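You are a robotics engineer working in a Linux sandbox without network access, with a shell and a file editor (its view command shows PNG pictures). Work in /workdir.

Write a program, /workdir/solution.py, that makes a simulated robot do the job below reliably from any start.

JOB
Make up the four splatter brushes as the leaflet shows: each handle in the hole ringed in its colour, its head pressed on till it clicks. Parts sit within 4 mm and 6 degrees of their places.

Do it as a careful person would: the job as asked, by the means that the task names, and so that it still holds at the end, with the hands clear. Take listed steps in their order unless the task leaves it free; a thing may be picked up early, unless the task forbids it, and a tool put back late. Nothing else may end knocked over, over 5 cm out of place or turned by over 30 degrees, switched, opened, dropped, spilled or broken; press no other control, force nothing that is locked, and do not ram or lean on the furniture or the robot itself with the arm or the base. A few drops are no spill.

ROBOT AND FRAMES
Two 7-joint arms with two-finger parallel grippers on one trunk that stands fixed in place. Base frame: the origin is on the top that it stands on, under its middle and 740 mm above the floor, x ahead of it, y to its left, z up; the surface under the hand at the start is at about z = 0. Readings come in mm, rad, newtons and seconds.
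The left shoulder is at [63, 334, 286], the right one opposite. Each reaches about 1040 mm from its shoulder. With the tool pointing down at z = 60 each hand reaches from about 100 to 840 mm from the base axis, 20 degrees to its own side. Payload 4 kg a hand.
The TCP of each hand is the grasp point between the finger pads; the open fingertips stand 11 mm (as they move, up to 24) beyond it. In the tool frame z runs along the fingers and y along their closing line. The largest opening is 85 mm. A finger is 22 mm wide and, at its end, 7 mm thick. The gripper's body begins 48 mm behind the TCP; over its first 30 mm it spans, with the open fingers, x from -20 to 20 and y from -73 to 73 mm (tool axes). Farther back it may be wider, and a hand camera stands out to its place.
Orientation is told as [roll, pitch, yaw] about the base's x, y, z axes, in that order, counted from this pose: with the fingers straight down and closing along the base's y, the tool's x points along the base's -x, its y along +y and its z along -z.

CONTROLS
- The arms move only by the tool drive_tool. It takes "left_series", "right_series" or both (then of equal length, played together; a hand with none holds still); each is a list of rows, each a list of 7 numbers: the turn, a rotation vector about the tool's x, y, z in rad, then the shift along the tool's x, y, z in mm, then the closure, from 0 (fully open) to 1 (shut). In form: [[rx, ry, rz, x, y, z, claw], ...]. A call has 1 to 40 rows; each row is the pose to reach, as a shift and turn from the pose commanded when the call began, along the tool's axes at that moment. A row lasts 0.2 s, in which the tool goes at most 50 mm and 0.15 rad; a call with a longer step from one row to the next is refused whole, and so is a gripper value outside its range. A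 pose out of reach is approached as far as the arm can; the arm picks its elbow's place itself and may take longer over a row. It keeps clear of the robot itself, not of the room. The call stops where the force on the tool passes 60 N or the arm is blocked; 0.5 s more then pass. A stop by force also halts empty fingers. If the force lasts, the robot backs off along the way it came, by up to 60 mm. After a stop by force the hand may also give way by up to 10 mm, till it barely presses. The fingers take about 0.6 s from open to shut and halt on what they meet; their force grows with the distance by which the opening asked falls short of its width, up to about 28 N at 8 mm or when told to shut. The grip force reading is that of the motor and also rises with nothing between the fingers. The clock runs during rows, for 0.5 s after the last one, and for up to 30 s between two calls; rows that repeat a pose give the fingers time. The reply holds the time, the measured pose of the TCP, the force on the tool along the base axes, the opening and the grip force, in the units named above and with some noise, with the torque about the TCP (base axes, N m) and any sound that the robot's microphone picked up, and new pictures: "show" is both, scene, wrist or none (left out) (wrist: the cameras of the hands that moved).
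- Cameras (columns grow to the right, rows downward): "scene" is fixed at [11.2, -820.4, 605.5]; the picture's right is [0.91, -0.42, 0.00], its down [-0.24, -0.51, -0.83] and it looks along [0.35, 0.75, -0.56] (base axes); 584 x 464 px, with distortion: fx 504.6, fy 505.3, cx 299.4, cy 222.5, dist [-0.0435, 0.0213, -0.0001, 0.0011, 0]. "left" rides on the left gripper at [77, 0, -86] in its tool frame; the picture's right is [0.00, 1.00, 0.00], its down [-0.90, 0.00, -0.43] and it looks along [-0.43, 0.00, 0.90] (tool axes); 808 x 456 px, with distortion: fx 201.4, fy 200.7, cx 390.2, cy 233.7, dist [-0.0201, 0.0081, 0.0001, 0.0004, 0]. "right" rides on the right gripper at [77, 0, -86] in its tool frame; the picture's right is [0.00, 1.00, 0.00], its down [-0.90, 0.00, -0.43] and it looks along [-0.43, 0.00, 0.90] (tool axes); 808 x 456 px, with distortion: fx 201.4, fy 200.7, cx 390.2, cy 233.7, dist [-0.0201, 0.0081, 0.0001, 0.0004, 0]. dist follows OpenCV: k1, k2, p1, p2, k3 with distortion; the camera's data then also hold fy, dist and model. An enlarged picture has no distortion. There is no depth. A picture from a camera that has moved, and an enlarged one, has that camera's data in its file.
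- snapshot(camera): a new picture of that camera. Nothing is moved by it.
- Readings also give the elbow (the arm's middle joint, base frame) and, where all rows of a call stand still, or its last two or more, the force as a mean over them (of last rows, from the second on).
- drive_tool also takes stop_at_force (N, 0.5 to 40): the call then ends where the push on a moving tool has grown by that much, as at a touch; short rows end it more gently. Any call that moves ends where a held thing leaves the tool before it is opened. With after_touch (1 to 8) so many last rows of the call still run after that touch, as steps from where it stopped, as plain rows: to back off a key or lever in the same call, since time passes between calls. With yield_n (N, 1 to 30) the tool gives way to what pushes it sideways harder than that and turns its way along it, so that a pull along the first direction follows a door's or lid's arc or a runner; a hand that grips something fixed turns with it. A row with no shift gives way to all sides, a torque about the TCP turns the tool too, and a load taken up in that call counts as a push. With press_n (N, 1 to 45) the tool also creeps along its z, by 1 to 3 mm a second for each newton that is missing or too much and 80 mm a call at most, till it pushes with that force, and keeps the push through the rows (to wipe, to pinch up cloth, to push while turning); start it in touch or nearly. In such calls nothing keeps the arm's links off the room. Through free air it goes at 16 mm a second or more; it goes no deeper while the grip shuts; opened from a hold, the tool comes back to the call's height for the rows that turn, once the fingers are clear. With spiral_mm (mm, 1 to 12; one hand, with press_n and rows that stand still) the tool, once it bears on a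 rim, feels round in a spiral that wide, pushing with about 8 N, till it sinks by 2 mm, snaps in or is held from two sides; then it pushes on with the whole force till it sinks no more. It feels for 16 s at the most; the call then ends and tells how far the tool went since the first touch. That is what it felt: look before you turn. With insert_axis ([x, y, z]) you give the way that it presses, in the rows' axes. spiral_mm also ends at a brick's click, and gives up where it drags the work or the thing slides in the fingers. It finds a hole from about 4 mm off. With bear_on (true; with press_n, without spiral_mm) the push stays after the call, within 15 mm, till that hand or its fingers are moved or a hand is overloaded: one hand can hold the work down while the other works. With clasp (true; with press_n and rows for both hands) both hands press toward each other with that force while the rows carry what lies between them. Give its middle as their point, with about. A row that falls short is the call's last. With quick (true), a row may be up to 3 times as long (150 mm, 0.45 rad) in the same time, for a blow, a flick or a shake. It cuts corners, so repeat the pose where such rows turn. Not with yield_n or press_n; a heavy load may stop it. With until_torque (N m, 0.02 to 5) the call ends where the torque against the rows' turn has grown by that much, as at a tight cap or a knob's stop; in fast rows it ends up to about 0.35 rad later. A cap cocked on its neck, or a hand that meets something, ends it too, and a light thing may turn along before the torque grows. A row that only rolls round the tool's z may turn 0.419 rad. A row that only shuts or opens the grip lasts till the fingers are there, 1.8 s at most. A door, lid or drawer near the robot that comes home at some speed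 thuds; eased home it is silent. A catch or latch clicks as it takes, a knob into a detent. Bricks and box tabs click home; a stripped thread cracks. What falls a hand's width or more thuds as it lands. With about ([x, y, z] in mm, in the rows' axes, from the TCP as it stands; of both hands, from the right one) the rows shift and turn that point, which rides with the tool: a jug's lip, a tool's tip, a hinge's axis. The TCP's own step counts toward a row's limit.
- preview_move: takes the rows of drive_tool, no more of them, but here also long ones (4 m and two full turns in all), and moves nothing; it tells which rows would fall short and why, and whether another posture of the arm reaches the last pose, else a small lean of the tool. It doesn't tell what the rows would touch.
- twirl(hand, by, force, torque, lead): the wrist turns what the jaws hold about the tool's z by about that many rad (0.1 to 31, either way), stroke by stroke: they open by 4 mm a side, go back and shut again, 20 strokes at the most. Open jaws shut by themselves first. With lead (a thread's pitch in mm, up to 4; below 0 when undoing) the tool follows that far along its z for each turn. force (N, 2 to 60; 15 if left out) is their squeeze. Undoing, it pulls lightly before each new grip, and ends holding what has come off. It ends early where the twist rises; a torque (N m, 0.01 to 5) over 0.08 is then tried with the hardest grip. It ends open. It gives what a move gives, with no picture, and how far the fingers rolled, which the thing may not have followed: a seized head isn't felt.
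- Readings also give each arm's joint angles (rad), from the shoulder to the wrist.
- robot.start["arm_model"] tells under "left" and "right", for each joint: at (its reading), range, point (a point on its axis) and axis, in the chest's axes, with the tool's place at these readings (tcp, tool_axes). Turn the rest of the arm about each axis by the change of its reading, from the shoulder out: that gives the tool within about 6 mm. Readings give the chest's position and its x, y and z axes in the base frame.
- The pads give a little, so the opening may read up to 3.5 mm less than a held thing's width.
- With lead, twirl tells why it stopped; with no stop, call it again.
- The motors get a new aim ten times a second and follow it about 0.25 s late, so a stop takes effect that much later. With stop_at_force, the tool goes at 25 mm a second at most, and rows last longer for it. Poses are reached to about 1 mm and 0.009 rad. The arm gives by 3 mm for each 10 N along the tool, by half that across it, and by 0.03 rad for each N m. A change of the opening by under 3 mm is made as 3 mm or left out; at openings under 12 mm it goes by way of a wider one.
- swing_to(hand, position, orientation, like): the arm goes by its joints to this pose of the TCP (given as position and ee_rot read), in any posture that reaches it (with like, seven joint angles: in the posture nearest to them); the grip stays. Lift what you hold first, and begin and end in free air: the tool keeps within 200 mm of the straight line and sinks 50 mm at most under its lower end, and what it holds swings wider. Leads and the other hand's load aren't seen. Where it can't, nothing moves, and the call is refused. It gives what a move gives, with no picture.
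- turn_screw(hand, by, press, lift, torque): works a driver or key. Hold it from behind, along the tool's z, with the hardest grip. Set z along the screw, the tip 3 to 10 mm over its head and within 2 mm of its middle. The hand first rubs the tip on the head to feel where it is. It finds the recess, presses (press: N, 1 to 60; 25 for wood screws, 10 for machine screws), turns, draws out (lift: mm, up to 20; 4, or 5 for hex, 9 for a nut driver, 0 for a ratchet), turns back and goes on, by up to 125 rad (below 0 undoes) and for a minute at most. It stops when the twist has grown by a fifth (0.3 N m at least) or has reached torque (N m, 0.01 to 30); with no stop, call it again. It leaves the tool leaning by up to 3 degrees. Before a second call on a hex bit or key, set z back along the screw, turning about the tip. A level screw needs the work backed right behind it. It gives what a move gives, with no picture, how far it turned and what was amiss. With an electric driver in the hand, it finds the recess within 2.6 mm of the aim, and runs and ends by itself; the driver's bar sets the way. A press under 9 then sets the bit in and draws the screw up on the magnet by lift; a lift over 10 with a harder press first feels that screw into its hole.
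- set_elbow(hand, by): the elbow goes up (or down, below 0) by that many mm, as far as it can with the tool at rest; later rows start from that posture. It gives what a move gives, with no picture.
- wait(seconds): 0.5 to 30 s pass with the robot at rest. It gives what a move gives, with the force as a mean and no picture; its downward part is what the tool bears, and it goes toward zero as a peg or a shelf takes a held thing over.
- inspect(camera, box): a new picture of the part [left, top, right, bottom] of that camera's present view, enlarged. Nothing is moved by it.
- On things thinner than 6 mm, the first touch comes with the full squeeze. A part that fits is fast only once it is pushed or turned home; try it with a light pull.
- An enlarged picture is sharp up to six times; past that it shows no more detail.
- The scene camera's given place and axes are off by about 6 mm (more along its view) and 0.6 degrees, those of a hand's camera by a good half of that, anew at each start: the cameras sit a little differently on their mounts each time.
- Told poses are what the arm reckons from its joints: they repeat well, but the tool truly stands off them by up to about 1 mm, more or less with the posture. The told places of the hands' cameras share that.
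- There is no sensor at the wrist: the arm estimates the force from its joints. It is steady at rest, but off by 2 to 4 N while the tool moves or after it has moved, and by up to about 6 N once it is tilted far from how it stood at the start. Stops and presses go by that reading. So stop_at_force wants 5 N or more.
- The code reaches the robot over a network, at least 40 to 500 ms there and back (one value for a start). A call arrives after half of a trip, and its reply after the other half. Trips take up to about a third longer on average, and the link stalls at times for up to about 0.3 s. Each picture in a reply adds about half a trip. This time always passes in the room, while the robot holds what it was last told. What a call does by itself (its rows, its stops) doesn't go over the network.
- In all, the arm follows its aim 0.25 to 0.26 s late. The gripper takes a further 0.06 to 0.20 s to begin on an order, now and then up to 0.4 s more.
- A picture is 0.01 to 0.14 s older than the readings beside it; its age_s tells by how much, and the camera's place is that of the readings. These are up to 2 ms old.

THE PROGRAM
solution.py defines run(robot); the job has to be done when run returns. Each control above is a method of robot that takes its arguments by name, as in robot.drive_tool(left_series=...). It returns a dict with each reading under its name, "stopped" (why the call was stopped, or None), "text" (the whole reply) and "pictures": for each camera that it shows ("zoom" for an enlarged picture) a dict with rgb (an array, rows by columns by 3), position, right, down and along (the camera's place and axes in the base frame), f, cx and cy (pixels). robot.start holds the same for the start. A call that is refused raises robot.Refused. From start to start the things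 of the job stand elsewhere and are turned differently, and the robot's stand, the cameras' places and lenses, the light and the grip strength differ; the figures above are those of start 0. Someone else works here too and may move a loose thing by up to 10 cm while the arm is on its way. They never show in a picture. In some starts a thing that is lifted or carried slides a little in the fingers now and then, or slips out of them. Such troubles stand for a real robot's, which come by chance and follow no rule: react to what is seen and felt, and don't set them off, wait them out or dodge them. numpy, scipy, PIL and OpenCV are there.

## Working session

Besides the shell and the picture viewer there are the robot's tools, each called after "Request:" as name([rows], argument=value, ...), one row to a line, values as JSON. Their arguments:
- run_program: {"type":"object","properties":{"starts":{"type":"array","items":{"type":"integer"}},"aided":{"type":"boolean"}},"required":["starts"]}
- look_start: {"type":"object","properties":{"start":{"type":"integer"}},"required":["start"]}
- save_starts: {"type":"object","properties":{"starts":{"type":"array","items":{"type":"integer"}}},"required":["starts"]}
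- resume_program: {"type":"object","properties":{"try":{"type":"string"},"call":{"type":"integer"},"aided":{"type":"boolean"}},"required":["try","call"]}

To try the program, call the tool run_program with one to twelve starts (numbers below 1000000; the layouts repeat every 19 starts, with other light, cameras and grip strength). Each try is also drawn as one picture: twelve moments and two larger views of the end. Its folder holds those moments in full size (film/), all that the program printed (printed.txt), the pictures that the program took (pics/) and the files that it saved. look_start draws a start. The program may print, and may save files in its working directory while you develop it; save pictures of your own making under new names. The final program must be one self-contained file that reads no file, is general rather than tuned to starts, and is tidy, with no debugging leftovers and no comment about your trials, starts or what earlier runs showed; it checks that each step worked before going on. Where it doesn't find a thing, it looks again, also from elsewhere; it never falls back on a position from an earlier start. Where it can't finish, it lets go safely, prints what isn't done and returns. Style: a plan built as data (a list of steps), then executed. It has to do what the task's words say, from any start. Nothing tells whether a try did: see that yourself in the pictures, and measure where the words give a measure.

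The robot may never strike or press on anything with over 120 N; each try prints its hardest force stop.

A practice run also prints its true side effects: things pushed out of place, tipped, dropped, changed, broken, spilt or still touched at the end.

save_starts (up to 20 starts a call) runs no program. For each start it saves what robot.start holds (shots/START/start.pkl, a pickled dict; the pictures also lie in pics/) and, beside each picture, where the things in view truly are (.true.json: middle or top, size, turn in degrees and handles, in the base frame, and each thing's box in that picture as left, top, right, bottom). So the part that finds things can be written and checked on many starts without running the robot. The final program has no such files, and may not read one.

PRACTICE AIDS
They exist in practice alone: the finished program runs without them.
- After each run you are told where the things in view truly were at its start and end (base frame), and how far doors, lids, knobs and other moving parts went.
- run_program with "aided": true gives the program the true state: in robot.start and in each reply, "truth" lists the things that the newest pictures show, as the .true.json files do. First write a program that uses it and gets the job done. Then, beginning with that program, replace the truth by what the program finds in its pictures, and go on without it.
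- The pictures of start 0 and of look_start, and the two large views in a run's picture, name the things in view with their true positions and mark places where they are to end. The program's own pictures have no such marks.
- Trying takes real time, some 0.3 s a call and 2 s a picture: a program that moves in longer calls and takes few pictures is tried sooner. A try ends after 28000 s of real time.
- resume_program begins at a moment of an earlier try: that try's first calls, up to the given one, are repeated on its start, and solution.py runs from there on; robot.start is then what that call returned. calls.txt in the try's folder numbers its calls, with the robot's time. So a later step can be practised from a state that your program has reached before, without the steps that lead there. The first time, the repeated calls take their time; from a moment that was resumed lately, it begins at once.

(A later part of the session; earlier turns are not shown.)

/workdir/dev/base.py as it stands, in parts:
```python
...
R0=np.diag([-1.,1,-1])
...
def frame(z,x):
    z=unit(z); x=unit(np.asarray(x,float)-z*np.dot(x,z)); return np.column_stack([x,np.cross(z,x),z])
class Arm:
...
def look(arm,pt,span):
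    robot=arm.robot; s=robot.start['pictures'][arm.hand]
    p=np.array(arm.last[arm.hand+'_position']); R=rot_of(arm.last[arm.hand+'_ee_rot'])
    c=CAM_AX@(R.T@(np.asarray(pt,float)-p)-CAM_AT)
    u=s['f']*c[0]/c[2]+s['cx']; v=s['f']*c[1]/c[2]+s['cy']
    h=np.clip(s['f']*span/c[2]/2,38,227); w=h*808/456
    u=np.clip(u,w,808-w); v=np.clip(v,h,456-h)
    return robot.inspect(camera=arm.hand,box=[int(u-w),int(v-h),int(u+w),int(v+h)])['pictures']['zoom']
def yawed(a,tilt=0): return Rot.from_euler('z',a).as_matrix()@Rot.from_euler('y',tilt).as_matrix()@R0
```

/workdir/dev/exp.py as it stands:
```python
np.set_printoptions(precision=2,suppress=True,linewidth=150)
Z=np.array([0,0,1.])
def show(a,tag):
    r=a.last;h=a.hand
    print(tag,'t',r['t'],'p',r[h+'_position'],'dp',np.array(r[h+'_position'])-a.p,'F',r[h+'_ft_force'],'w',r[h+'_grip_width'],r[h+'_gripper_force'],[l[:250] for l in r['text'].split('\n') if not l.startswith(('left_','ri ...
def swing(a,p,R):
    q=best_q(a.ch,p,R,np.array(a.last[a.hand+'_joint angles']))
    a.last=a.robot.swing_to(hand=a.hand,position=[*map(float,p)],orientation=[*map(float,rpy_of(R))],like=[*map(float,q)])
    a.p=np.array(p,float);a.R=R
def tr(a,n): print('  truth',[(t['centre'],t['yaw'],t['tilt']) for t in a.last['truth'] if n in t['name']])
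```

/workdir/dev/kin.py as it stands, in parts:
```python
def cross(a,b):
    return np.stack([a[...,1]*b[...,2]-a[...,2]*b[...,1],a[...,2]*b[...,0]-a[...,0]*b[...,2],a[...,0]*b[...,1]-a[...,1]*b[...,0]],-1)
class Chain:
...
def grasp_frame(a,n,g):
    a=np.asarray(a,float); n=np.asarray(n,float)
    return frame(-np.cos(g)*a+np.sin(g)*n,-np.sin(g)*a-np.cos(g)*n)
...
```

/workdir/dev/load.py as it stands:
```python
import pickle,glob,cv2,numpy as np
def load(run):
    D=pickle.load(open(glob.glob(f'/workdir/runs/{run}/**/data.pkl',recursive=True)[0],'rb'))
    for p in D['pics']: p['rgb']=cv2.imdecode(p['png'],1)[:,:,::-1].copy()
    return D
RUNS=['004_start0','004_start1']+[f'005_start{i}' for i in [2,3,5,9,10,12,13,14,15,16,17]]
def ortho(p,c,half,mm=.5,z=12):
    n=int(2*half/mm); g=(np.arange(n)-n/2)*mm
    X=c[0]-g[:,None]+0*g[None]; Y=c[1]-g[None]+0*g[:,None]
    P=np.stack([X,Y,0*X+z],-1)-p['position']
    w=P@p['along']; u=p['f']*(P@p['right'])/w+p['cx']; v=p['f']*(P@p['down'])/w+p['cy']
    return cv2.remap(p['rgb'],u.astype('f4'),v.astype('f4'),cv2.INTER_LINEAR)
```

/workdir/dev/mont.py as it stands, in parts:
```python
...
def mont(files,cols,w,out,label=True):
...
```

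```bash
cd /workdir; mkdir -p src; cat > src/a_head.py <<'EOF'
"""Make up the four splatter brushes.

Each handle goes butt first into the hole ringed in its colour; then the flat,
stencil, fan and round heads are pressed onto them in the leaflet's order.
Lengths are in mm, angles in rad, places in the base frame unless said otherwise.
"""
import itertools
from dataclasses import dataclass, replace

import cv2
import numpy as np
from scipy import ndimage
from scipy.optimize import least_squares
from scipy.spatial.transform import Rotation

UP = np.array([0.0, 0.0, 1.0])
TOOL_DOWN = np.diag([-1.0, 1.0, -1.0])
CAMERA_AT = np.array([77.0, 0.0, -86.0])
CAMERA_AXES = np.array([[0, 1, 0], [-0.9028, 0, -0.43], [-0.43, 0, 0.9028]])


# ---------------------------------------------------------------- geometry

def unit(v):
    v = np.asarray(v, float)
    return v / np.maximum(np.linalg.norm(v, axis=-1, keepdims=True), 1e-9)


def turn(vector):
    return Rotation.from_rotvec(vector).as_matrix()


def turn_between(a, b):
    """Rotation vector, in the base frame, that takes the axes a to the axes b."""
    return Rotation.from_matrix(b @ np.swapaxes(a, -1, -2)).as_rotvec()


def axes_from(z, x):
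    z = unit(z)
    x = unit(x - z * np.dot(x, z))
    return np.column_stack([x, np.cross(z, x), z])


def heading(angle):
    return np.array([np.cos(angle), np.sin(angle), 0.0])


def angle_between(a, b):
    return float(np.arccos(np.clip(np.dot(unit(a), unit(b)), -1, 1)))


@dataclass(frozen=True)
class Pose:
    p: np.ndarray
    R: np.ndarray

    def __matmul__(self, other):
        return Pose(self.p + self.R @ other.p, self.R @ other.R)

    def inverse(self):
        return Pose(-self.R.T @ self.p, self.R.T)

    def out(self, points):
        return np.asarray(points, float) @ self.R.T + self.p

    def into(self, points):
        return (np.asarray(points, float) - self.p) @ self.R

    def shifted(self, by):
        return Pose(self.p + by, self.R)

    def along(self, length):
        return self.p + length * self.axis

    @property
    def axis(self):
        return self.R[:, 2]

EOF
cat > src/b_shapes.py <<'EOF'

# ---------------------------------------------------------------- the parts

@dataclass(frozen=True)
class Shape:
    """Elliptic sections (z, half width in x, in y) from the butt or socket up."""
    sections: tuple
    creases: tuple
    hair_from: float = 1e3
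    bladed: bool = False

    @property
    def length(self):
        return self.sections[-1][0]

    def radii(self, z):
        s = np.array(self.sections)
        return [np.interp(z, s[:, 0], s[:, k], left=1e-3, right=1e-3) for k in (1, 2)]


FERRULE = ((0, 9.2, 9.2), (3.2, 9.2, 9.2), (4.2, 8.2, 8.2), (21, 8.2, 8.2))
RIMS = ((0, 4.6, 4.6),) + FERRULE


def head_shape(mouth, hair, bladed=False):
    creases = (RIMS if mouth[2] < 7 else RIMS[:-1]) + (mouth,)
    return Shape(FERRULE + (mouth,) + hair, creases, mouth[0], bladed)


HEADS = {
    "flat": head_shape((33, 9.2, 3.2), ((45, 9.6, 3.2), (55, 9.4, 2.2)), True),
    "stencil": head_shape((33, 8.2, 8.2), ((51, 9, 9),)),
    "fan": head_shape((33, 4.9, 3.2), ((50, 17, 1.8), (53.5, 10, 1.5), (55, 2, 1.2)), True),
    "round": head_shape((33, 4.8, 4.8), ((42, 4.9, 4.9), (50, 3.3, 3.3), (58, 0.6, 0.6))),
}
HANDLE = Shape(((0, 5.8, 5.8), (2, 7, 7), (95, 7, 7), (95.01, 3.5, 3.5), (106, 3.5, 3.5), (107, 2.7, 2.7)),
               ((0, 5.8, 5.8), (95, 7, 7), (107, 2.7, 2.7)))

EOF
cat > src/c_fit.py <<'EOF'

# ---------------------------------------------------------------- pictures and outline fitting

class View:
    """An undistorted picture with the pose of its camera (x right, y down, z along)."""

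    def __init__(self, picture, camera, tool=None):
        self.rgb = np.asarray(picture["rgb"], np.float32)
        self.f, self.centre = picture["f"], np.array([picture["cx"], picture["cy"]])
        self.camera, self.tool = camera, tool
        self._layers = None

    def project(self, points):
        c = self.camera.into(points)
        return self.f * c[..., :2] / np.maximum(c[..., 2:], 1.0) + self.centre

    def holds(self, pixels, margin=2):
        size = np.array(self.rgb.shape[1::-1])
        return ((pixels > margin) & (pixels < size - 1 - margin)).all(-1)

    def sample(self, image, pixels):
        return cv2.remap(image, pixels.astype(np.float32), None, cv2.INTER_LINEAR, borderMode=cv2.BORDER_REPLICATE)

    @property
    def layers(self):
        """Log brightness, two colour ratios and the amount of fine texture."""
        if self._layers is None:
            r, g, b = np.moveaxis(np.log(self.rgb + 20), -1, 0)
            light = (r + g + b) / 3
            fine = cv2.GaussianBlur(light, (0, 0), 0.7) - cv2.GaussianBlur(light, (0, 0), 1.8)
            grain = np.log(cv2.GaussianBlur(np.abs(fine), (0, 0), 1.5) + 0.008)
            self._layers = np.dstack([light, 2.5 * (r - g), 1.5 * (b - g), 0.25 * grain])
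        return self._layers


def outline(shape, eye, spacing=1.0):
    """Points and directions of the edges that a shape shows to an eye in its own frame."""
    points, tangents = [], []
    angles = np.linspace(0, 2 * np.pi, 73)
    cos, sin = np.cos(angles), np.sin(angles)
    for (z0, a0, b0), (z1, a1, b1) in zip(shape.sections, shape.sections[1:]):
        if z1 - z0 < 1.5:
            continue
        da, db = (a1 - a0) / (z1 - z0), (b1 - b0) / (z1 - z0)
        z = np.arange(z0 + 0.7, z1 - 0.5, spacing)[:, None]
        a, b = a0 + da * (z - z0), b0 + db * (z - z0)
        facing = (b * cos * (eye[0] - a * cos) + a * sin * (eye[1] - b * sin)
                  - (da * b * cos ** 2 + db * a * sin ** 2) * (eye[2] - z))
        i, j = np.nonzero(facing[:, :-1] * facing[:, 1:] < 0)
        t = angles[j] + angles[1] * facing[i, j] / (facing[i, j] - facing[i, j + 1])
        points.append(np.column_stack([a[i, 0] * np.cos(t), b[i, 0] * np.sin(t), z[i, 0]]))
        tangents.append(np.column_stack([da * np.cos(t), db * np.sin(t), np.ones_like(t)]))
    rims = shape.creases + (shape.sections[-1:] if shape.hair_from < shape.length else ())
    for z, a, b in rims:
        t = np.linspace(0, 2 * np.pi, int(np.pi * (a + b) / spacing) + 1, endpoint=False)
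        points.append(np.column_stack([a * np.cos(t), b * np.sin(t), np.full_like(t, z)]))
        tangents.append(np.column_stack([-a * np.sin(t), b * np.cos(t), np.zeros_like(t)]))
    points, tangents = np.vstack(points), unit(np.vstack(tangents))
    ray = points[:, None] + unit(eye - points)[:, None] * np.array([0.5, 1, 2, 3.5, 6, 10, 15, 22])[:, None]
    a, b = shape.radii(ray[..., 2])
    seen = ((ray[..., 0] / a) ** 2 + (ray[..., 1] / b) ** 2 > 0.985).all(1)
    return points[seen], tangents[seen]


def edge_peaks(view, pixels, normals, reach, blur, smear, channels, keep=6):
    """Offsets (px) and clearness (0..1) of the best edges across each outline point."""
    steps = np.arange(-reach, reach + 1.0)
    tangents = normals[:, ::-1] * [1, -1]
    line = pixels[:, None] + normals[:, None] * steps[:, None]
    strip = np.mean([view.sample(view.layers, line + k * tangents[:, None])
                     for k in np.linspace(-smear, smear, 5)], axis=0)[..., :channels]
    slope = blur * np.linalg.norm(ndimage.gaussian_filter1d(strip, blur, axis=1, order=1, mode="nearest"), axis=2)
    clutter = ndimage.median_filter(slope, (1, int(6 * blur) * 2 + 1), mode="reflect")
    clear = slope ** 2 / (slope ** 2 + (0.012 + 2 * clutter) ** 2)
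    before, middle, after = slope[:, :-2], slope[:, 1:-1], slope[:, 2:]
    clear = clear[:, 1:-1] * ((middle > before) & (middle >= after))
    offset = steps[1:-1] + 0.5 * (after - before) / np.maximum(2 * middle - before - after, 1e-9)
    best = np.argsort(-clear, axis=1)[:, :keep]
    return np.clip(np.take_along_axis(offset, best, 1), -reach, reach), np.take_along_axis(clear, best, 1)


def edge_evidence(shape, pose, pivot, views, reach, spacing, usable):
    """For each outline point: how it moves with the pose, and the edges near it (all in mm)."""
    rows = []
    for view in views:
        local, tangents = outline(shape, pose.into(view.camera.p), spacing)
        points = pose.out(local)
        pixels = view.project(points)
        way = view.project(points + 0.1 * tangents @ pose.R.T) - pixels
        scale = view.f / max(view.camera.into(pivot)[2], 20.0)
        good = view.holds(pixels, 5) & (np.linalg.norm(way, axis=1) > 0.03 * scale)
        if usable:
            good &= usable(view, points, local)
        hair = local[:, 2] > shape.hair_from + 0.1
        for pick, blur, channels, weight in ((good & ~hair, 1.2, 3, 1.0), (good & hair, max(0.45 * scale, 1.3), 4, 0.7)):
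            if not pick.any():
                continue
            normals = unit(way[pick])[:, ::-1] * [1, -1]
            push = np.column_stack([((view.project(points[pick] + 0.1 * e) - pixels[pick]) * normals).sum(1)
                                    for e in np.eye(3)]) / (0.1 * scale)
            offset, clear = edge_peaks(view, pixels[pick], normals, int(reach * scale + 3 * blur) + 3,
                                       blur, 0.6 * scale, channels)
            rows.append((np.hstack([push, np.cross(points[pick] - pivot, push)]), offset / scale, clear,
                         np.full(pick.sum(), weight), np.full(pick.sum(), 0.5 * blur / scale)))
    return [np.concatenate(column) for column in zip(*rows)] if rows else None


def best_step(evidence, basis, offset, reach, rng):
    """Random search, in units of the prior's spread, for the step that lays the outline on most edges."""
    motion, edges, clear, weight, width = evidence
    motion = (motion @ basis).astype(np.float32)
    grid = np.arange(-reach, reach, 0.08)
    count = np.arange(len(motion))
    mean = np.zeros(basis.shape[1])
    cover = np.linalg.inv(motion.T @ motion / len(motion) / (0.45 * reach) ** 2 + np.eye(len(mean)))
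    for blur in np.geomspace(0.2 * reach, 0.05 * reach, 6):
        spread = np.hypot(width, blur)[:, None, None]
        table = (clear[..., None] * np.exp(-0.5 * ((grid - edges[..., None]) / spread) ** 2)).max(1)
        table[:, [0, -1]] = np.minimum(table[:, [0, -1]], table.mean())
        steps = np.vstack([mean, rng.multivariate_normal(mean, cover, 300)])
        cell = np.clip((steps.astype(np.float32) @ motion.T + reach) / 0.08 + 0.5, 0, len(grid) - 1).astype(int)
        gain = table[count, cell] @ weight / weight.sum() - 0.003 * ((steps + offset) ** 2).sum(1)
        elite = steps[np.argsort(-gain)[:20]]
        mean, cover = elite.mean(0), 0.75 * np.cov(elite.T).reshape(cover.shape) + 0.15 * cover
    return mean


def polish_step(evidence, basis, offset):
    """Weighted least squares on the nearest edges; returns the step and the share of the outline found."""
    motion, edges, clear, weight, width = evidence
    motion = motion @ basis
    step = np.zeros(basis.shape[1])
    for blur in (0.25, 0.2, 0.15, 0.12, 0.1, 0.1):
        spread = np.hypot(width, blur)
        near = clear * np.exp(-0.5 * ((edges - (motion @ step)[:, None]) / spread[:, None]) ** 2)
        target = np.take_along_axis(edges, near.argmax(1)[:, None], 1)[:, 0]
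        trust = 0.1 * weight * near.max(1) / spread ** 2
        step = np.linalg.solve(motion.T @ (motion * trust[:, None]) + np.eye(len(step)),
                               motion.T @ (trust * target) - offset)
    return step, float(near.max(1) @ weight / weight.sum())


def fit_outline(shape, pose, views, basis, pivot, reaches=(4.0, 2.0), usable=None, spacing=1.2):
    """Move a pose within basis (columns: likely shifts and turns about pivot) till its outline fits."""
    rng = np.random.default_rng(0)
    anchor = pose.into(pivot)
    offset, score = np.zeros(basis.shape[1]), 0.0
    for reach in (*reaches, 0, 0):
        pivot = pose.out(anchor)
        evidence = edge_evidence(shape, pose, pivot, views, reach or 0.8, spacing * (1.6 if reach else 1), usable)
        if evidence is None or len(evidence[0]) < 12:
            return pose, 0.0
        if reach:
            step = best_step(evidence, basis, offset, reach, rng)
        else:
            step, score = polish_step(evidence, basis, offset)
        offset = offset + step
        move = basis @ step
        spin = turn(move[3:])
        pose = Pose(pivot + move[:3] + spin @ (pose.p - pivot), spin @ pose.R)
    return pose, score


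def freedoms(shifts=(), turns=()):
    zero = np.zeros(3)
    return np.column_stack([np.r_[s, zero] for s in shifts] + [np.r_[zero, t] for t in turns])

EOF
cat > dev/common.py <<'EOF'
import sys,glob,time; sys.path.insert(0,'/workdir/dev')
from load import *; from mont import mont
exec(''.join(open(f).read() for f in sorted(glob.glob('/workdir/src/*.py'))))
np.set_printoptions(precision=2,suppress=True,linewidth=170)
def rot_of(rpy): return Rotation.from_euler('xyz',rpy).as_matrix()@TOOL_DOWN
def told(p):
    tool=Pose(np.array(p['tcp']),rot_of(p['rpy']))
    return View(p,Pose(np.array(p['position']),Rotation.from_matrix(np.array([p['right'],p['down'],p['along']]).T).as_matrix()),tool)
def draw(view,shape,pose,col=(0,0,255),crop=None,im=None,usable=None):
    if im is None: im=view.rgb[:,:,::-1].astype('u1').copy()
    loc,_=outline(shape,pose.into(view.camera.p),1.0); P=pose.out(loc)
    if usable: P=P[usable(view,P,loc)]
    for u in view.project(P): cv2.circle(im,(int(u[0]*16+.5),int(u[1]*16+.5)),14,col,-1,cv2.LINE_AA,4)
    if crop:
        c=view.project(pose.along(shape.length/2)); im=cv2.getRectSubPix(im,(crop,crop),(float(int(c[0])),float(int(c[1]))))
    return im
EOF
cat > dev/t1.py <<'EOF'
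from common import *
out={}
for r in RUNS[int(sys.argv[1])::2]:
    D=load(r)
    for n,sh in HEADS.items():
        t=D['truth'][n+' brush head']; V=[told(p) for p in D['pics'] if p['tag']==n]; c=np.array(t['centre']); t0=time.time()
        res=[]
        for yaw in np.radians(np.arange(0,360,15)):
            a=unit(heading(yaw)+UP*np.cos(np.radians(t['tilt']))); R=axes_from(a,np.cross(UP,a))
            if n=='flat' and r=='005_start3': R=axes_from(a,UP)
            p=Pose(c-a*sh.length/2,R)
            B=freedoms(np.eye(3)*4,[UP*.15,np.cross(UP,a)*.1]+([a*.2] if sh.bladed else []))
            res.append(fit_outline(sh,p,V,B,p.along(25),(6,3),spacing=2))
        res.sort(key=lambda x:-x[1]); p,s=res[0]
        out[r,n]=(p,s)
        print(r,n,'%.2f'%s,np.array([x[1] for x in res[1:5]]),'dc',p.along(sh.length/2)-c,'tilt %.1f/%d'%(np.degrees(np.arccos(p.axis[2])),t['tilt']),'%.1fs'%(time.time()-t0),flush=True)
pickle.dump({k:(p.p,p.R,s) for k,(p,s) in out.items()},open(f'dev/fit{sys.argv[1]}.pkl','wb'))
EOF
export OMP_NUM_THREADS=1 OPENBLAS_NUM_THREADS=1; (python3 dev/t1.py 0 > /tmp/o0 2>&1 & python3 dev/t1.py 1 > /tmp/o1 2>&1; wait); cat /tmp/o0 /tmp/o1 | cut -c5-
```

```text
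start0 flat 0.29 [0.29 0.29 0.19 0.17] dc [ 2.8  -0.96 -8.46] tilt 98.6/99 0.9s
start0 stencil 0.27 [0.26 0.26 0.2  0.2 ] dc [ 3.72 -2.14 -7.01] tilt 88.4/91 0.9s
start0 fan 0.33 [0.33 0.11 0.11 0.11] dc [ 2.13 -1.78 -8.88] tilt 113.7/111 0.9s
start0 round 0.33 [0.33 0.18 0.11 0.11] dc [ 2.09 -1.34 -6.86] tilt 97.7/98 0.9s
start2 flat 0.28 [0.27 0.15 0.15 0.14] dc [ 2.04 -2.64 -5.01] tilt 108.9/108 1.0s
start2 stencil 0.33 [0.32 0.2  0.19 0.18] dc [ 4.6  -3.09 -6.4 ] tilt 88.6/91 0.9s
start2 fan 0.27 [0.24 0.21 0.14 0.13] dc [ 5.49 -2.53 -4.74] tilt 97.4/102 0.9s
start2 round 0.35 [0.35 0.35 0.1  0.08] dc [ 4.97 -1.22 -6.78] tilt 107.0/107 0.9s
start5 flat 0.30 [0.24 0.23 0.18 0.17] dc [-2.59  2.39  0.13] tilt 100.9/102 0.9s
start5 stencil 0.32 [0.32 0.31 0.21 0.2 ] dc [-1.35  2.76 -1.96] tilt 89.8/89 0.9s
start5 fan 0.29 [0.29 0.21 0.1  0.1 ] dc [-1.93  3.5  -2.3 ] tilt 114.0/111 0.8s
start5 round 0.36 [0.35 0.31 0.13 0.12] dc [-2.83  2.19 -1.39] tilt 84.2/84 0.8s
start10 flat 0.23 [0.23 0.17 0.17 0.17] dc [-4.99 -3.32  3.18] tilt 97.3/101 0.9s
start10 stencil 0.33 [0.33 0.32 0.19 0.18] dc [-3.65 -3.95 -0.93] tilt 90.3/91 0.9s
start10 fan 0.31 [0.3  0.3  0.12 0.12] dc [-3.23 -4.5  -0.64] tilt 110.3/111 0.8s
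start10 round 0.31 [0.18 0.11 0.1  0.1 ] dc [-3.66 -5.02 -3.24] tilt 98.2/98 0.9s
start13 flat 0.29 [0.28 0.26 0.14 0.13] dc [0.04 0.27 5.25] tilt 102.2/102 0.9s
start13 stencil 0.31 [0.3  0.22 0.18 0.18] dc [-0.39 -0.07  4.33] tilt 91.2/91 0.8s
start13 fan 0.24 [0.23 0.23 0.18 0.12] dc [-0.09  0.9   4.24] tilt 102.2/102 0.9s
start13 round 0.30 [0.3  0.3  0.1  0.09] dc [-0.32 -0.72  5.27] tilt 99.8/99 0.9s
start15 flat 0.28 [0.27 0.27 0.16 0.14] dc [-3.59 -0.76  3.24] tilt 102.6/102 0.9s
start15 stencil 0.37 [0.37 0.3  0.22 0.19] dc [-5.07 -0.68  5.72] tilt 90.5/91 0.9s
start15 fan 0.36 [0.36 0.36 0.21 0.13] dc [-3.16 -1.45  5.18] tilt 110.0/110 0.9s
start15 round 0.31 [0.31 0.31 0.13 0.12] dc [-3.58 -0.28  4.98] tilt 95.2/99 0.9s
start17 flat 0.37 [0.2  0.15 0.14 0.13] dc [ 6.16 -1.74 -3.91] tilt 103.9/102 0.8s
start17 stencil 0.36 [0.24 0.16 0.16 0.15] dc [ 6.36 -1.86 -3.14] tilt 107.5/106 0.8s
start17 fan 0.35 [0.34 0.11 0.11 0.11] dc [ 7.31 -0.56 -3.68] tilt 102.1/102 0.8s
start17 round 0.32 [0.32 0.32 0.12 0.12] dc [ 7.73 -1.88 -2.66] tilt 74.1/75 0.8s
start1 flat 0.34 [0.34 0.33 0.15 0.15] dc [-0.19  0.79 -4.06] tilt 110.3/109 0.9s
start1 stencil 0.38 [0.32 0.32 0.21 0.19] dc [-0.94  1.38 -2.94] tilt 90.5/91 0.8s
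start1 fan 0.30 [0.3  0.29 0.1  0.1 ] dc [-0.51  1.76 -2.45] tilt 109.4/109 0.9s
start1 round 0.34 [0.34 0.3  0.12 0.12] dc [-1.81  2.06 -2.99] tilt 98.8/99 0.9s
start3 flat 0.23 [0.21 0.19 0.12 0.11] dc [-2.99  2.49 -0.52] tilt 86.5/89 0.9s
start3 stencil 0.26 [0.26 0.21 0.2  0.19] dc [-3.13  3.03 -1.51] tilt 93.1/91 0.9s
start3 fan 0.29 [0.29 0.22 0.2  0.13] dc [-2.74  1.91 -2.08] tilt 102.1/102 0.9s
start3 round 0.32 [0.31 0.13 0.11 0.11] dc [-3.87  2.08 -3.26] tilt 87.1/88 0.9s
start9 flat 0.31 [0.31 0.31 0.2  0.19] dc [-1.25 -1.3   3.51] tilt 99.1/99 0.9s
start9 stencil 0.37 [0.37 0.37 0.15 0.14] dc [-0.5  -1.79  3.91] tilt 103.0/102 0.9s
start9 fan 0.27 [0.27 0.24 0.14 0.12] dc [-1.46 -0.23  2.81] tilt 100.3/96 0.9s
start9 round 0.27 [0.26 0.26 0.13 0.12] dc [-1.8  -2.1   3.69] tilt 79.7/84 0.9s
start12 flat 0.34 [0.34 0.33 0.16 0.14] dc [-0.47  0.23 -4.72] tilt 102.0/101 1.0s
start12 stencil 0.25 [0.25 0.24 0.21 0.19] dc [ 1.27  0.46 -2.27] tilt 89.5/91 0.9s
start12 fan 0.21 [0.21 0.18 0.12 0.12] dc [ 2.63  0.41 -2.93] tilt 89.2/91 0.9s
start12 round 0.30 [0.3  0.3  0.24 0.09] dc [ 0.9  -0.03 -1.88] tilt 110.3/111 0.9s
start14 flat 0.27 [0.26 0.26 0.25 0.14] dc [-2.26 -0.49 -4.25] tilt 96.1/102 0.9s
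start14 stencil 0.34 [0.34 0.31 0.14 0.14] dc [-2.23  1.05 -4.43] tilt 102.7/103 0.9s
start14 fan 0.29 [0.29 0.23 0.2  0.12] dc [-3.26  0.04 -4.73] tilt 85.6/85 0.9s
start14 round 0.36 [0.36 0.12 0.1  0.1 ] dc [-2.36 -0.14 -4.16] tilt 105.9/107 0.9s
start16 flat 0.34 [0.33 0.23 0.18 0.16] dc [-6.68 -0.19  5.02] tilt 102.5/102 0.9s
start16 stencil 0.38 [0.38 0.38 0.29 0.15] dc [-6.75 -0.94  7.07] tilt 98.6/103 0.9s
start16 fan 0.35 [0.35 0.12 0.11 0.11] dc [-6.38 -1.42  4.01] tilt 104.7/102 0.9s
start16 round 0.29 [0.29 0.29 0.26 0.1 ] dc [-4.17  0.49  2.81] tilt 79.1/83 0.9s
```

```bash
cd /workdir; cat > dev/t2.py <<'EOF'
from common import *
F={**pickle.load(open('dev/fit0.pkl','rb')),**pickle.load(open('dev/fit1.pkl','rb'))}
ims=[]
for r,n,k in [('005_start13','flat',0),('005_start3','flat',0),('005_start10','flat',1),('005_start10','stencil',0),('005_start17','fan',0),('005_start17','fan',1),('004_start1','round',0),('005_start17','stencil',0),('005_start12','fan',0)]:
    D=load(r); v=told([p for p in D['pics'] if p['tag']==n][k]); p=Pose(*F[r,n][:2])
    im=cv2.resize(v.rgb,None,fx=1.5,fy=1.5,interpolation=cv2.INTER_CUBIC).clip(0,255); v2=View(dict(rgb=im,f=v.f*1.5,cx=v.centre[0]*1.5+.25,cy=v.centre[1]*1.5+.25),v.camera)
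    ims.append(draw(v2,HEADS[n],p,crop=520))
mont(ims,3,520,'view/a.png')
EOF
python3 dev/t2.py
```

```text
(no output)
```

View /workdir/view/a.png

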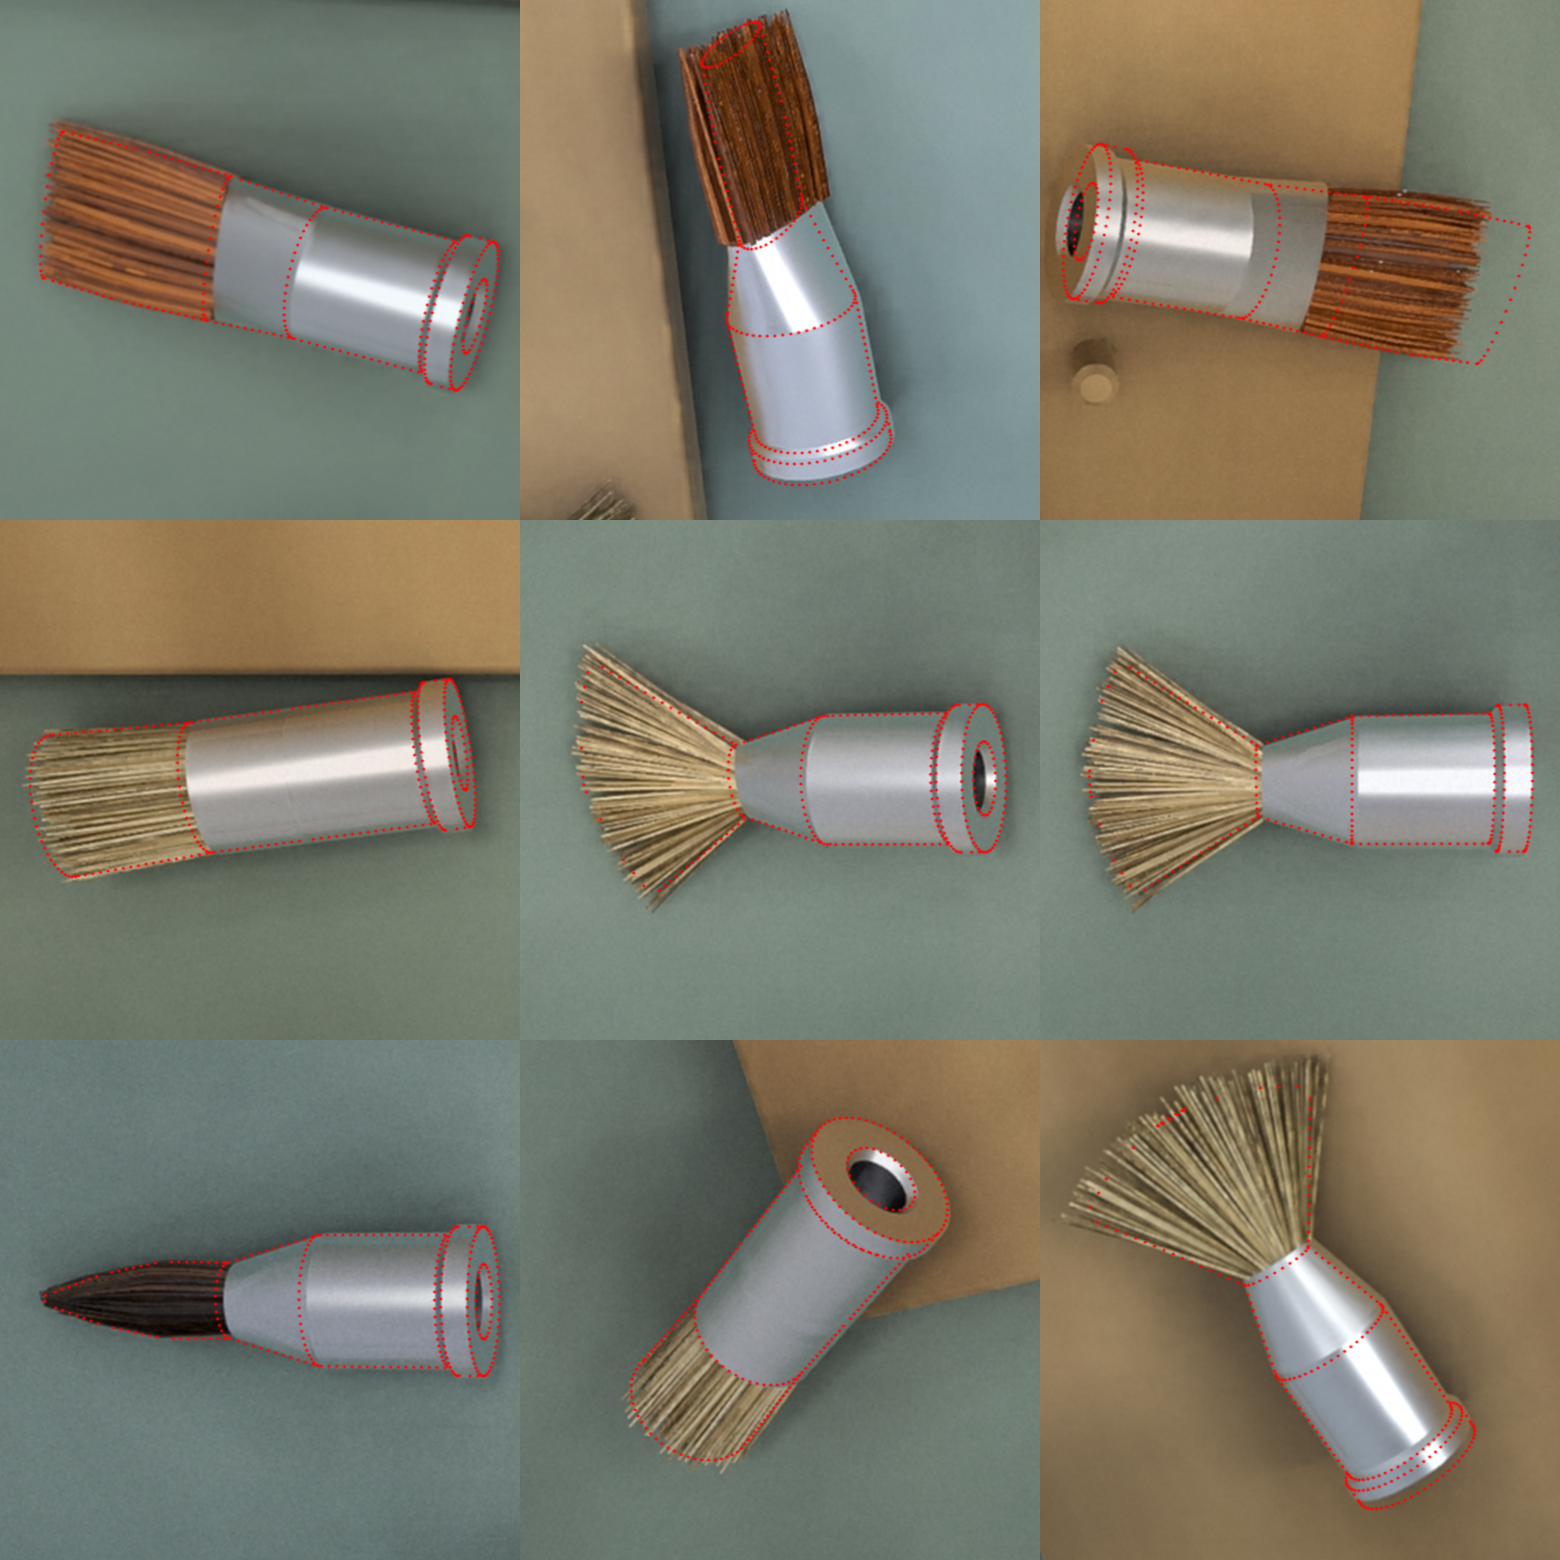

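```bash
cd /workdir; cat > dev/t3.py <<'EOF'
from common import *
F={**pickle.load(open('dev/fit0.pkl','rb')),**pickle.load(open('dev/fit1.pkl','rb'))}
S={}
def col(v,P):
    c=np.log(v.sample(v.rgb,v.project(np.asarray(P,float))[None])[0]+8); return np.median(np.c_[c.mean(1),c[:,0]-c[:,1],c[:,2]-c[:,1]],0)
def matof(v):
    c=np.log(v.rgb+8).reshape(-1,3); f=np.c_[c.mean(1),c[:,0]-c[:,1],c[:,2]-c[:,1]]; m=(f[:,1]<-.03)&(f[:,2]<.2); return np.median(f[m],0)
for r in RUNS:
    D=load(r); P={p['tag']:told(p) for p in D['pics']}; T=D['truth']
    v=P['board']; m=matof(v); S.setdefault('mat',[]).append(m); S.setdefault('matL',[]).append(matof(P['rack']))
    g=np.random.default_rng(0).uniform(-1,1,(200,3))
    S.setdefault('wood',[]).append(col(v,T['brush head board']['centre']+g*[55,55,0])-m)
    for n in HEADS:
        p=Pose(*F[r,n][:2])
        S.setdefault('metal',[]).append(col(v,p.out([0,0,16]+g*[3,3,11])+UP*7)-m)
        S.setdefault(n,[]).append(col(v,p.out([0,0,43]+g*[2,2,6])+UP*2)-m)
    v=P['stand']; m=matof(v); s=T['brush stand']; d=heading(np.radians(s['yaw'])); th=np.linspace(0,6.28,50); ring=13.5*np.c_[np.cos(th),np.sin(th),0*th]
    for n,o in zip(['red','blue','black','yellow'],[-90,-30,30,90]): S.setdefault('r_'+n,[]).append(col(v,s['centre']+UP*26+d*o+ring)-m)
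    S.setdefault('top',[]).append(col(v,s['centre']+UP*26+g*[6,6,0])-m)
    v=P['rack']; m=matof(v); d=heading(np.radians(T['handle board']['yaw']))
    for n in ['red','blue','black','yellow']: S.setdefault('h_'+n,[]).append(col(v,T[n+' brush handle']['centre']+g[:,:1]*30*d+g*2)-m)
    S.setdefault('rack',[]).append(col(v,T['handle board']['centre']+g*[15,15,0])-m)
for k,v in S.items(): v=np.array(v); print('%8s'%k,np.median(v,0),v.min(0),v.max(0))
EOF
python3 dev/t3.py
```

```text
     mat [ 4.97 -0.12 -0.04] [ 4.65 -0.16 -0.12] [ 5.13 -0.06  0.01]
    matL [ 5.02 -0.08 -0.08] [ 4.81 -0.16 -0.1 ] [ 5.3  -0.04  0.01]
    wood [-0.05  0.29 -0.25] [-0.18  0.29 -0.27] [ 0.05  0.31 -0.24]
   metal [0.2  0.1  0.08] [-0.01  0.07  0.01] [0.6  0.14 0.12]
    flat [-0.81  0.61 -0.42] [-1.3   0.47 -0.61] [-0.43  0.66 -0.17]
 stencil [-0.05  0.21 -0.19] [-0.38  0.19 -0.2 ] [ 0.2   0.22 -0.15]
     fan [-0.22  0.24 -0.22] [-0.43  0.21 -0.28] [ 0.17  0.27 -0.14]
   round [-1.02  0.26 -0.03] [-1.67  0.19 -0.16] [-0.55  0.41  0.03]
   r_red [-0.29  1.05  0.09] [-0.54  0.39 -0.25] [-0.12  1.31  0.16]
  r_blue [-0.13 -0.31  0.57] [-0.21 -0.4  -0.1 ] [-0.02  0.28  0.64]
 r_black [-0.67  0.16  0.04] [-0.81  0.11 -0.2 ] [-0.01  0.29  0.1 ]
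r_yellow [ 0.01  0.25 -0.82] [-0.21  0.22 -1.22] [ 0.11  0.27 -0.3 ]
     top [ 0.07  0.3  -0.24] [-0.03  0.29 -0.27] [ 0.11  0.32 -0.23]
   h_red [-0.42  1.23  0.13] [-0.61  0.37 -0.22] [-0.33  1.39  0.17]
  h_blue [-0.27 -0.37  0.63] [-0.98 -0.46 -0.17] [-0.09  0.3   0.66]
 h_black [-0.84  0.12  0.08] [-1.08  0.1  -0.07] [-0.68  0.2   0.1 ]
h_yellow [-0.13  0.24 -1.15] [-0.69  0.14 -1.43] [ 0.    0.32 -0.27]
    rack [-0.28  0.32 -0.24] [-0.33  0.31 -0.25] [-0.21  0.34 -0.23]
```

```bash
cd /workdir; cat dev/base.py dev/kin.py dev/exp.py > solution.py; cat >> solution.py <<'EOF'
import pickle
def run(robot):
    D={'pics':[]}
    L=Arm(robot,'left'); Rr=Arm(robot,'right')
    def keep(tag,arm,p):
        p=dict(p); p['png']=cv2.imencode('.png',p.pop('rgb')[:,:,::-1])[1]; p['tag']=tag; p['hand']=arm.hand
        p['tcp']=arm.last[arm.hand+'_position']; p['rpy']=arm.last[arm.hand+'_ee_rot']; p['otcp']=Rr.last['right_position']; p['orpy']=Rr.last['right_ee_rot']; p['w']=Rr.last['right_grip_width']
        D['pics'].append(p)
    for a in (L,Rr): a.ch=Chain(robot.start,a.hand)
    Rr.move([380,-200,330],R0)
    swing(L,[380,130,400],grasp_frame(Z,[0,-1,0],1.3))
    for y,cl in ((0,.8),(1.57,.8),(1.57,.62),(1.57,0)):
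        Rr.move([380,-200,300],yawed(y),claw=cl); L.last=robot.wait(seconds=.5); Rr.last=L.last
        keep('g',L,look(L,[380,-200,400],320))
    L.move([380,250,400])
    swing(L,[330,300,250],grasp_frame(Z,unit([-1,-1,0]),1.1)); keep('post',L,look(L,[0,0,150],700))
    pickle.dump(D,open('data.pkl','wb'))
EOF
```

```text
(no output)
```

Request:
run_program(starts=[4])

```text
start 4: the program ran to its end; ended at 28 s after 17 calls; force stops 0; side effects: none; picture: runs/010_start4/film.png
truly, at the start (base frame, mm): brush stand middle [387.0, 33.0, 26.0], turned 39.0 degrees; red brush handle middle [385.0, 298.0, 25.0], turned 168.0 degrees; blue brush handle middle [284.0, 321.0, 25.0], turned 168.0 degrees; black brush handle middle [436.0, 287.0, 25.0], turned 168.0 degrees; yellow brush handle middle [335.0, 310.0, 25.0], turned 168.0 degrees; flat brush head middle [311.0, -187.0, 15.0], turned 10.0 degrees; stencil brush head middle [427.0, -163.0, 14.0], turned 73.0 degrees; fan brush head middle [439.0, -311.0, 15.0], turned -139.0 degrees; round brush head middle [383.0, -204.0, 15.0], turned 113.0 degrees; handle board middle [359.0, 304.0, 13.0], turned -102.0 degrees; brush leaflet middle [640.0, 27.0, 133.0], turned -89.0 degrees; brush head board middle [377.0, -243.0, 9.0], turned -101.0 degrees
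truly, at the end (base frame, mm): brush stand middle [387.0, 33.0, 26.0], turned 39.0 degrees; red brush handle middle [385.0, 298.0, 25.0], turned 168.0 degrees; blue brush handle middle [284.0, 321.0, 25.0], turned 168.0 degrees; black brush handle middle [436.0, 287.0, 25.0], turned 168.0 degrees; yellow brush handle middle [335.0, 310.0, 25.0], turned 168.0 degrees; flat brush head middle [311.0, -187.0, 15.0], turned 10.0 degrees; stencil brush head middle [427.0, -163.0, 14.0], turned 73.0 degrees; fan brush head middle [439.0, -311.0, 15.0], turned -139.0 degrees; round brush head middle [383.0, -204.0, 15.0], turned 113.0 degrees; handle board middle [359.0, 304.0, 13.0], turned -102.0 degrees; brush head board middle [377.0, -243.0, 9.0], turned -101.0 degrees; brush leaflet middle [640.0, 27.0, 133.0], turned -89.0 degrees
```

```bash
cd /workdir; cat > dev/t4.py <<'EOF'
from common import *; from m1 import grid
D=load(sorted(glob.glob('runs/*'))[-1][5:]); ims=[]
for k,p in enumerate(D['pics'][:4]):
    v=told(p); T=Pose(np.array(p['otcp']),rot_of(p['orpy']))
    A,B=np.meshgrid(np.arange(-110,110.1,.5),np.arange(-220,40.1,.5))
    P=np.stack([A,0*A,B] if k==0 else [0*A,A,B],-1)
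    im=(255*(v.sample(v.rgb,v.project(T.out(P)))/255)**.6).astype('u1')[:,:,::-1].copy()
    for x in range(-100,101,20): cv2.line(im,(2*x+220,0),(2*x+220,520),(0,200,0) if x else (0,0,255),1); cv2.putText(im,str(x),(2*x+222,515),0,.35,(0,0,0),1)
    for z in range(-220,41,20): cv2.line(im,(0,2*z+440),(440,2*z+440),(0,200,0) if z else (0,0,255),1); cv2.putText(im,str(z),(2,2*z+438),0,.35,(0,0,0),1)
    ims.append(im); print(T.into(v.camera.p),p['w'])
ims.append(D['pics'][4]['rgb'][::-1,::-1,::-1].copy())
mont(ims,3,600,'view/a.png')
EOF
python3 dev/t4.py
```

```text
[ -0.7  433.2  -50.67] 16.7
[-433.45   -1.39  -50.23] 16.7
[-433.45   -1.39  -50.33] 32.9
[-433.25   -1.39  -50.43] 85.2
```

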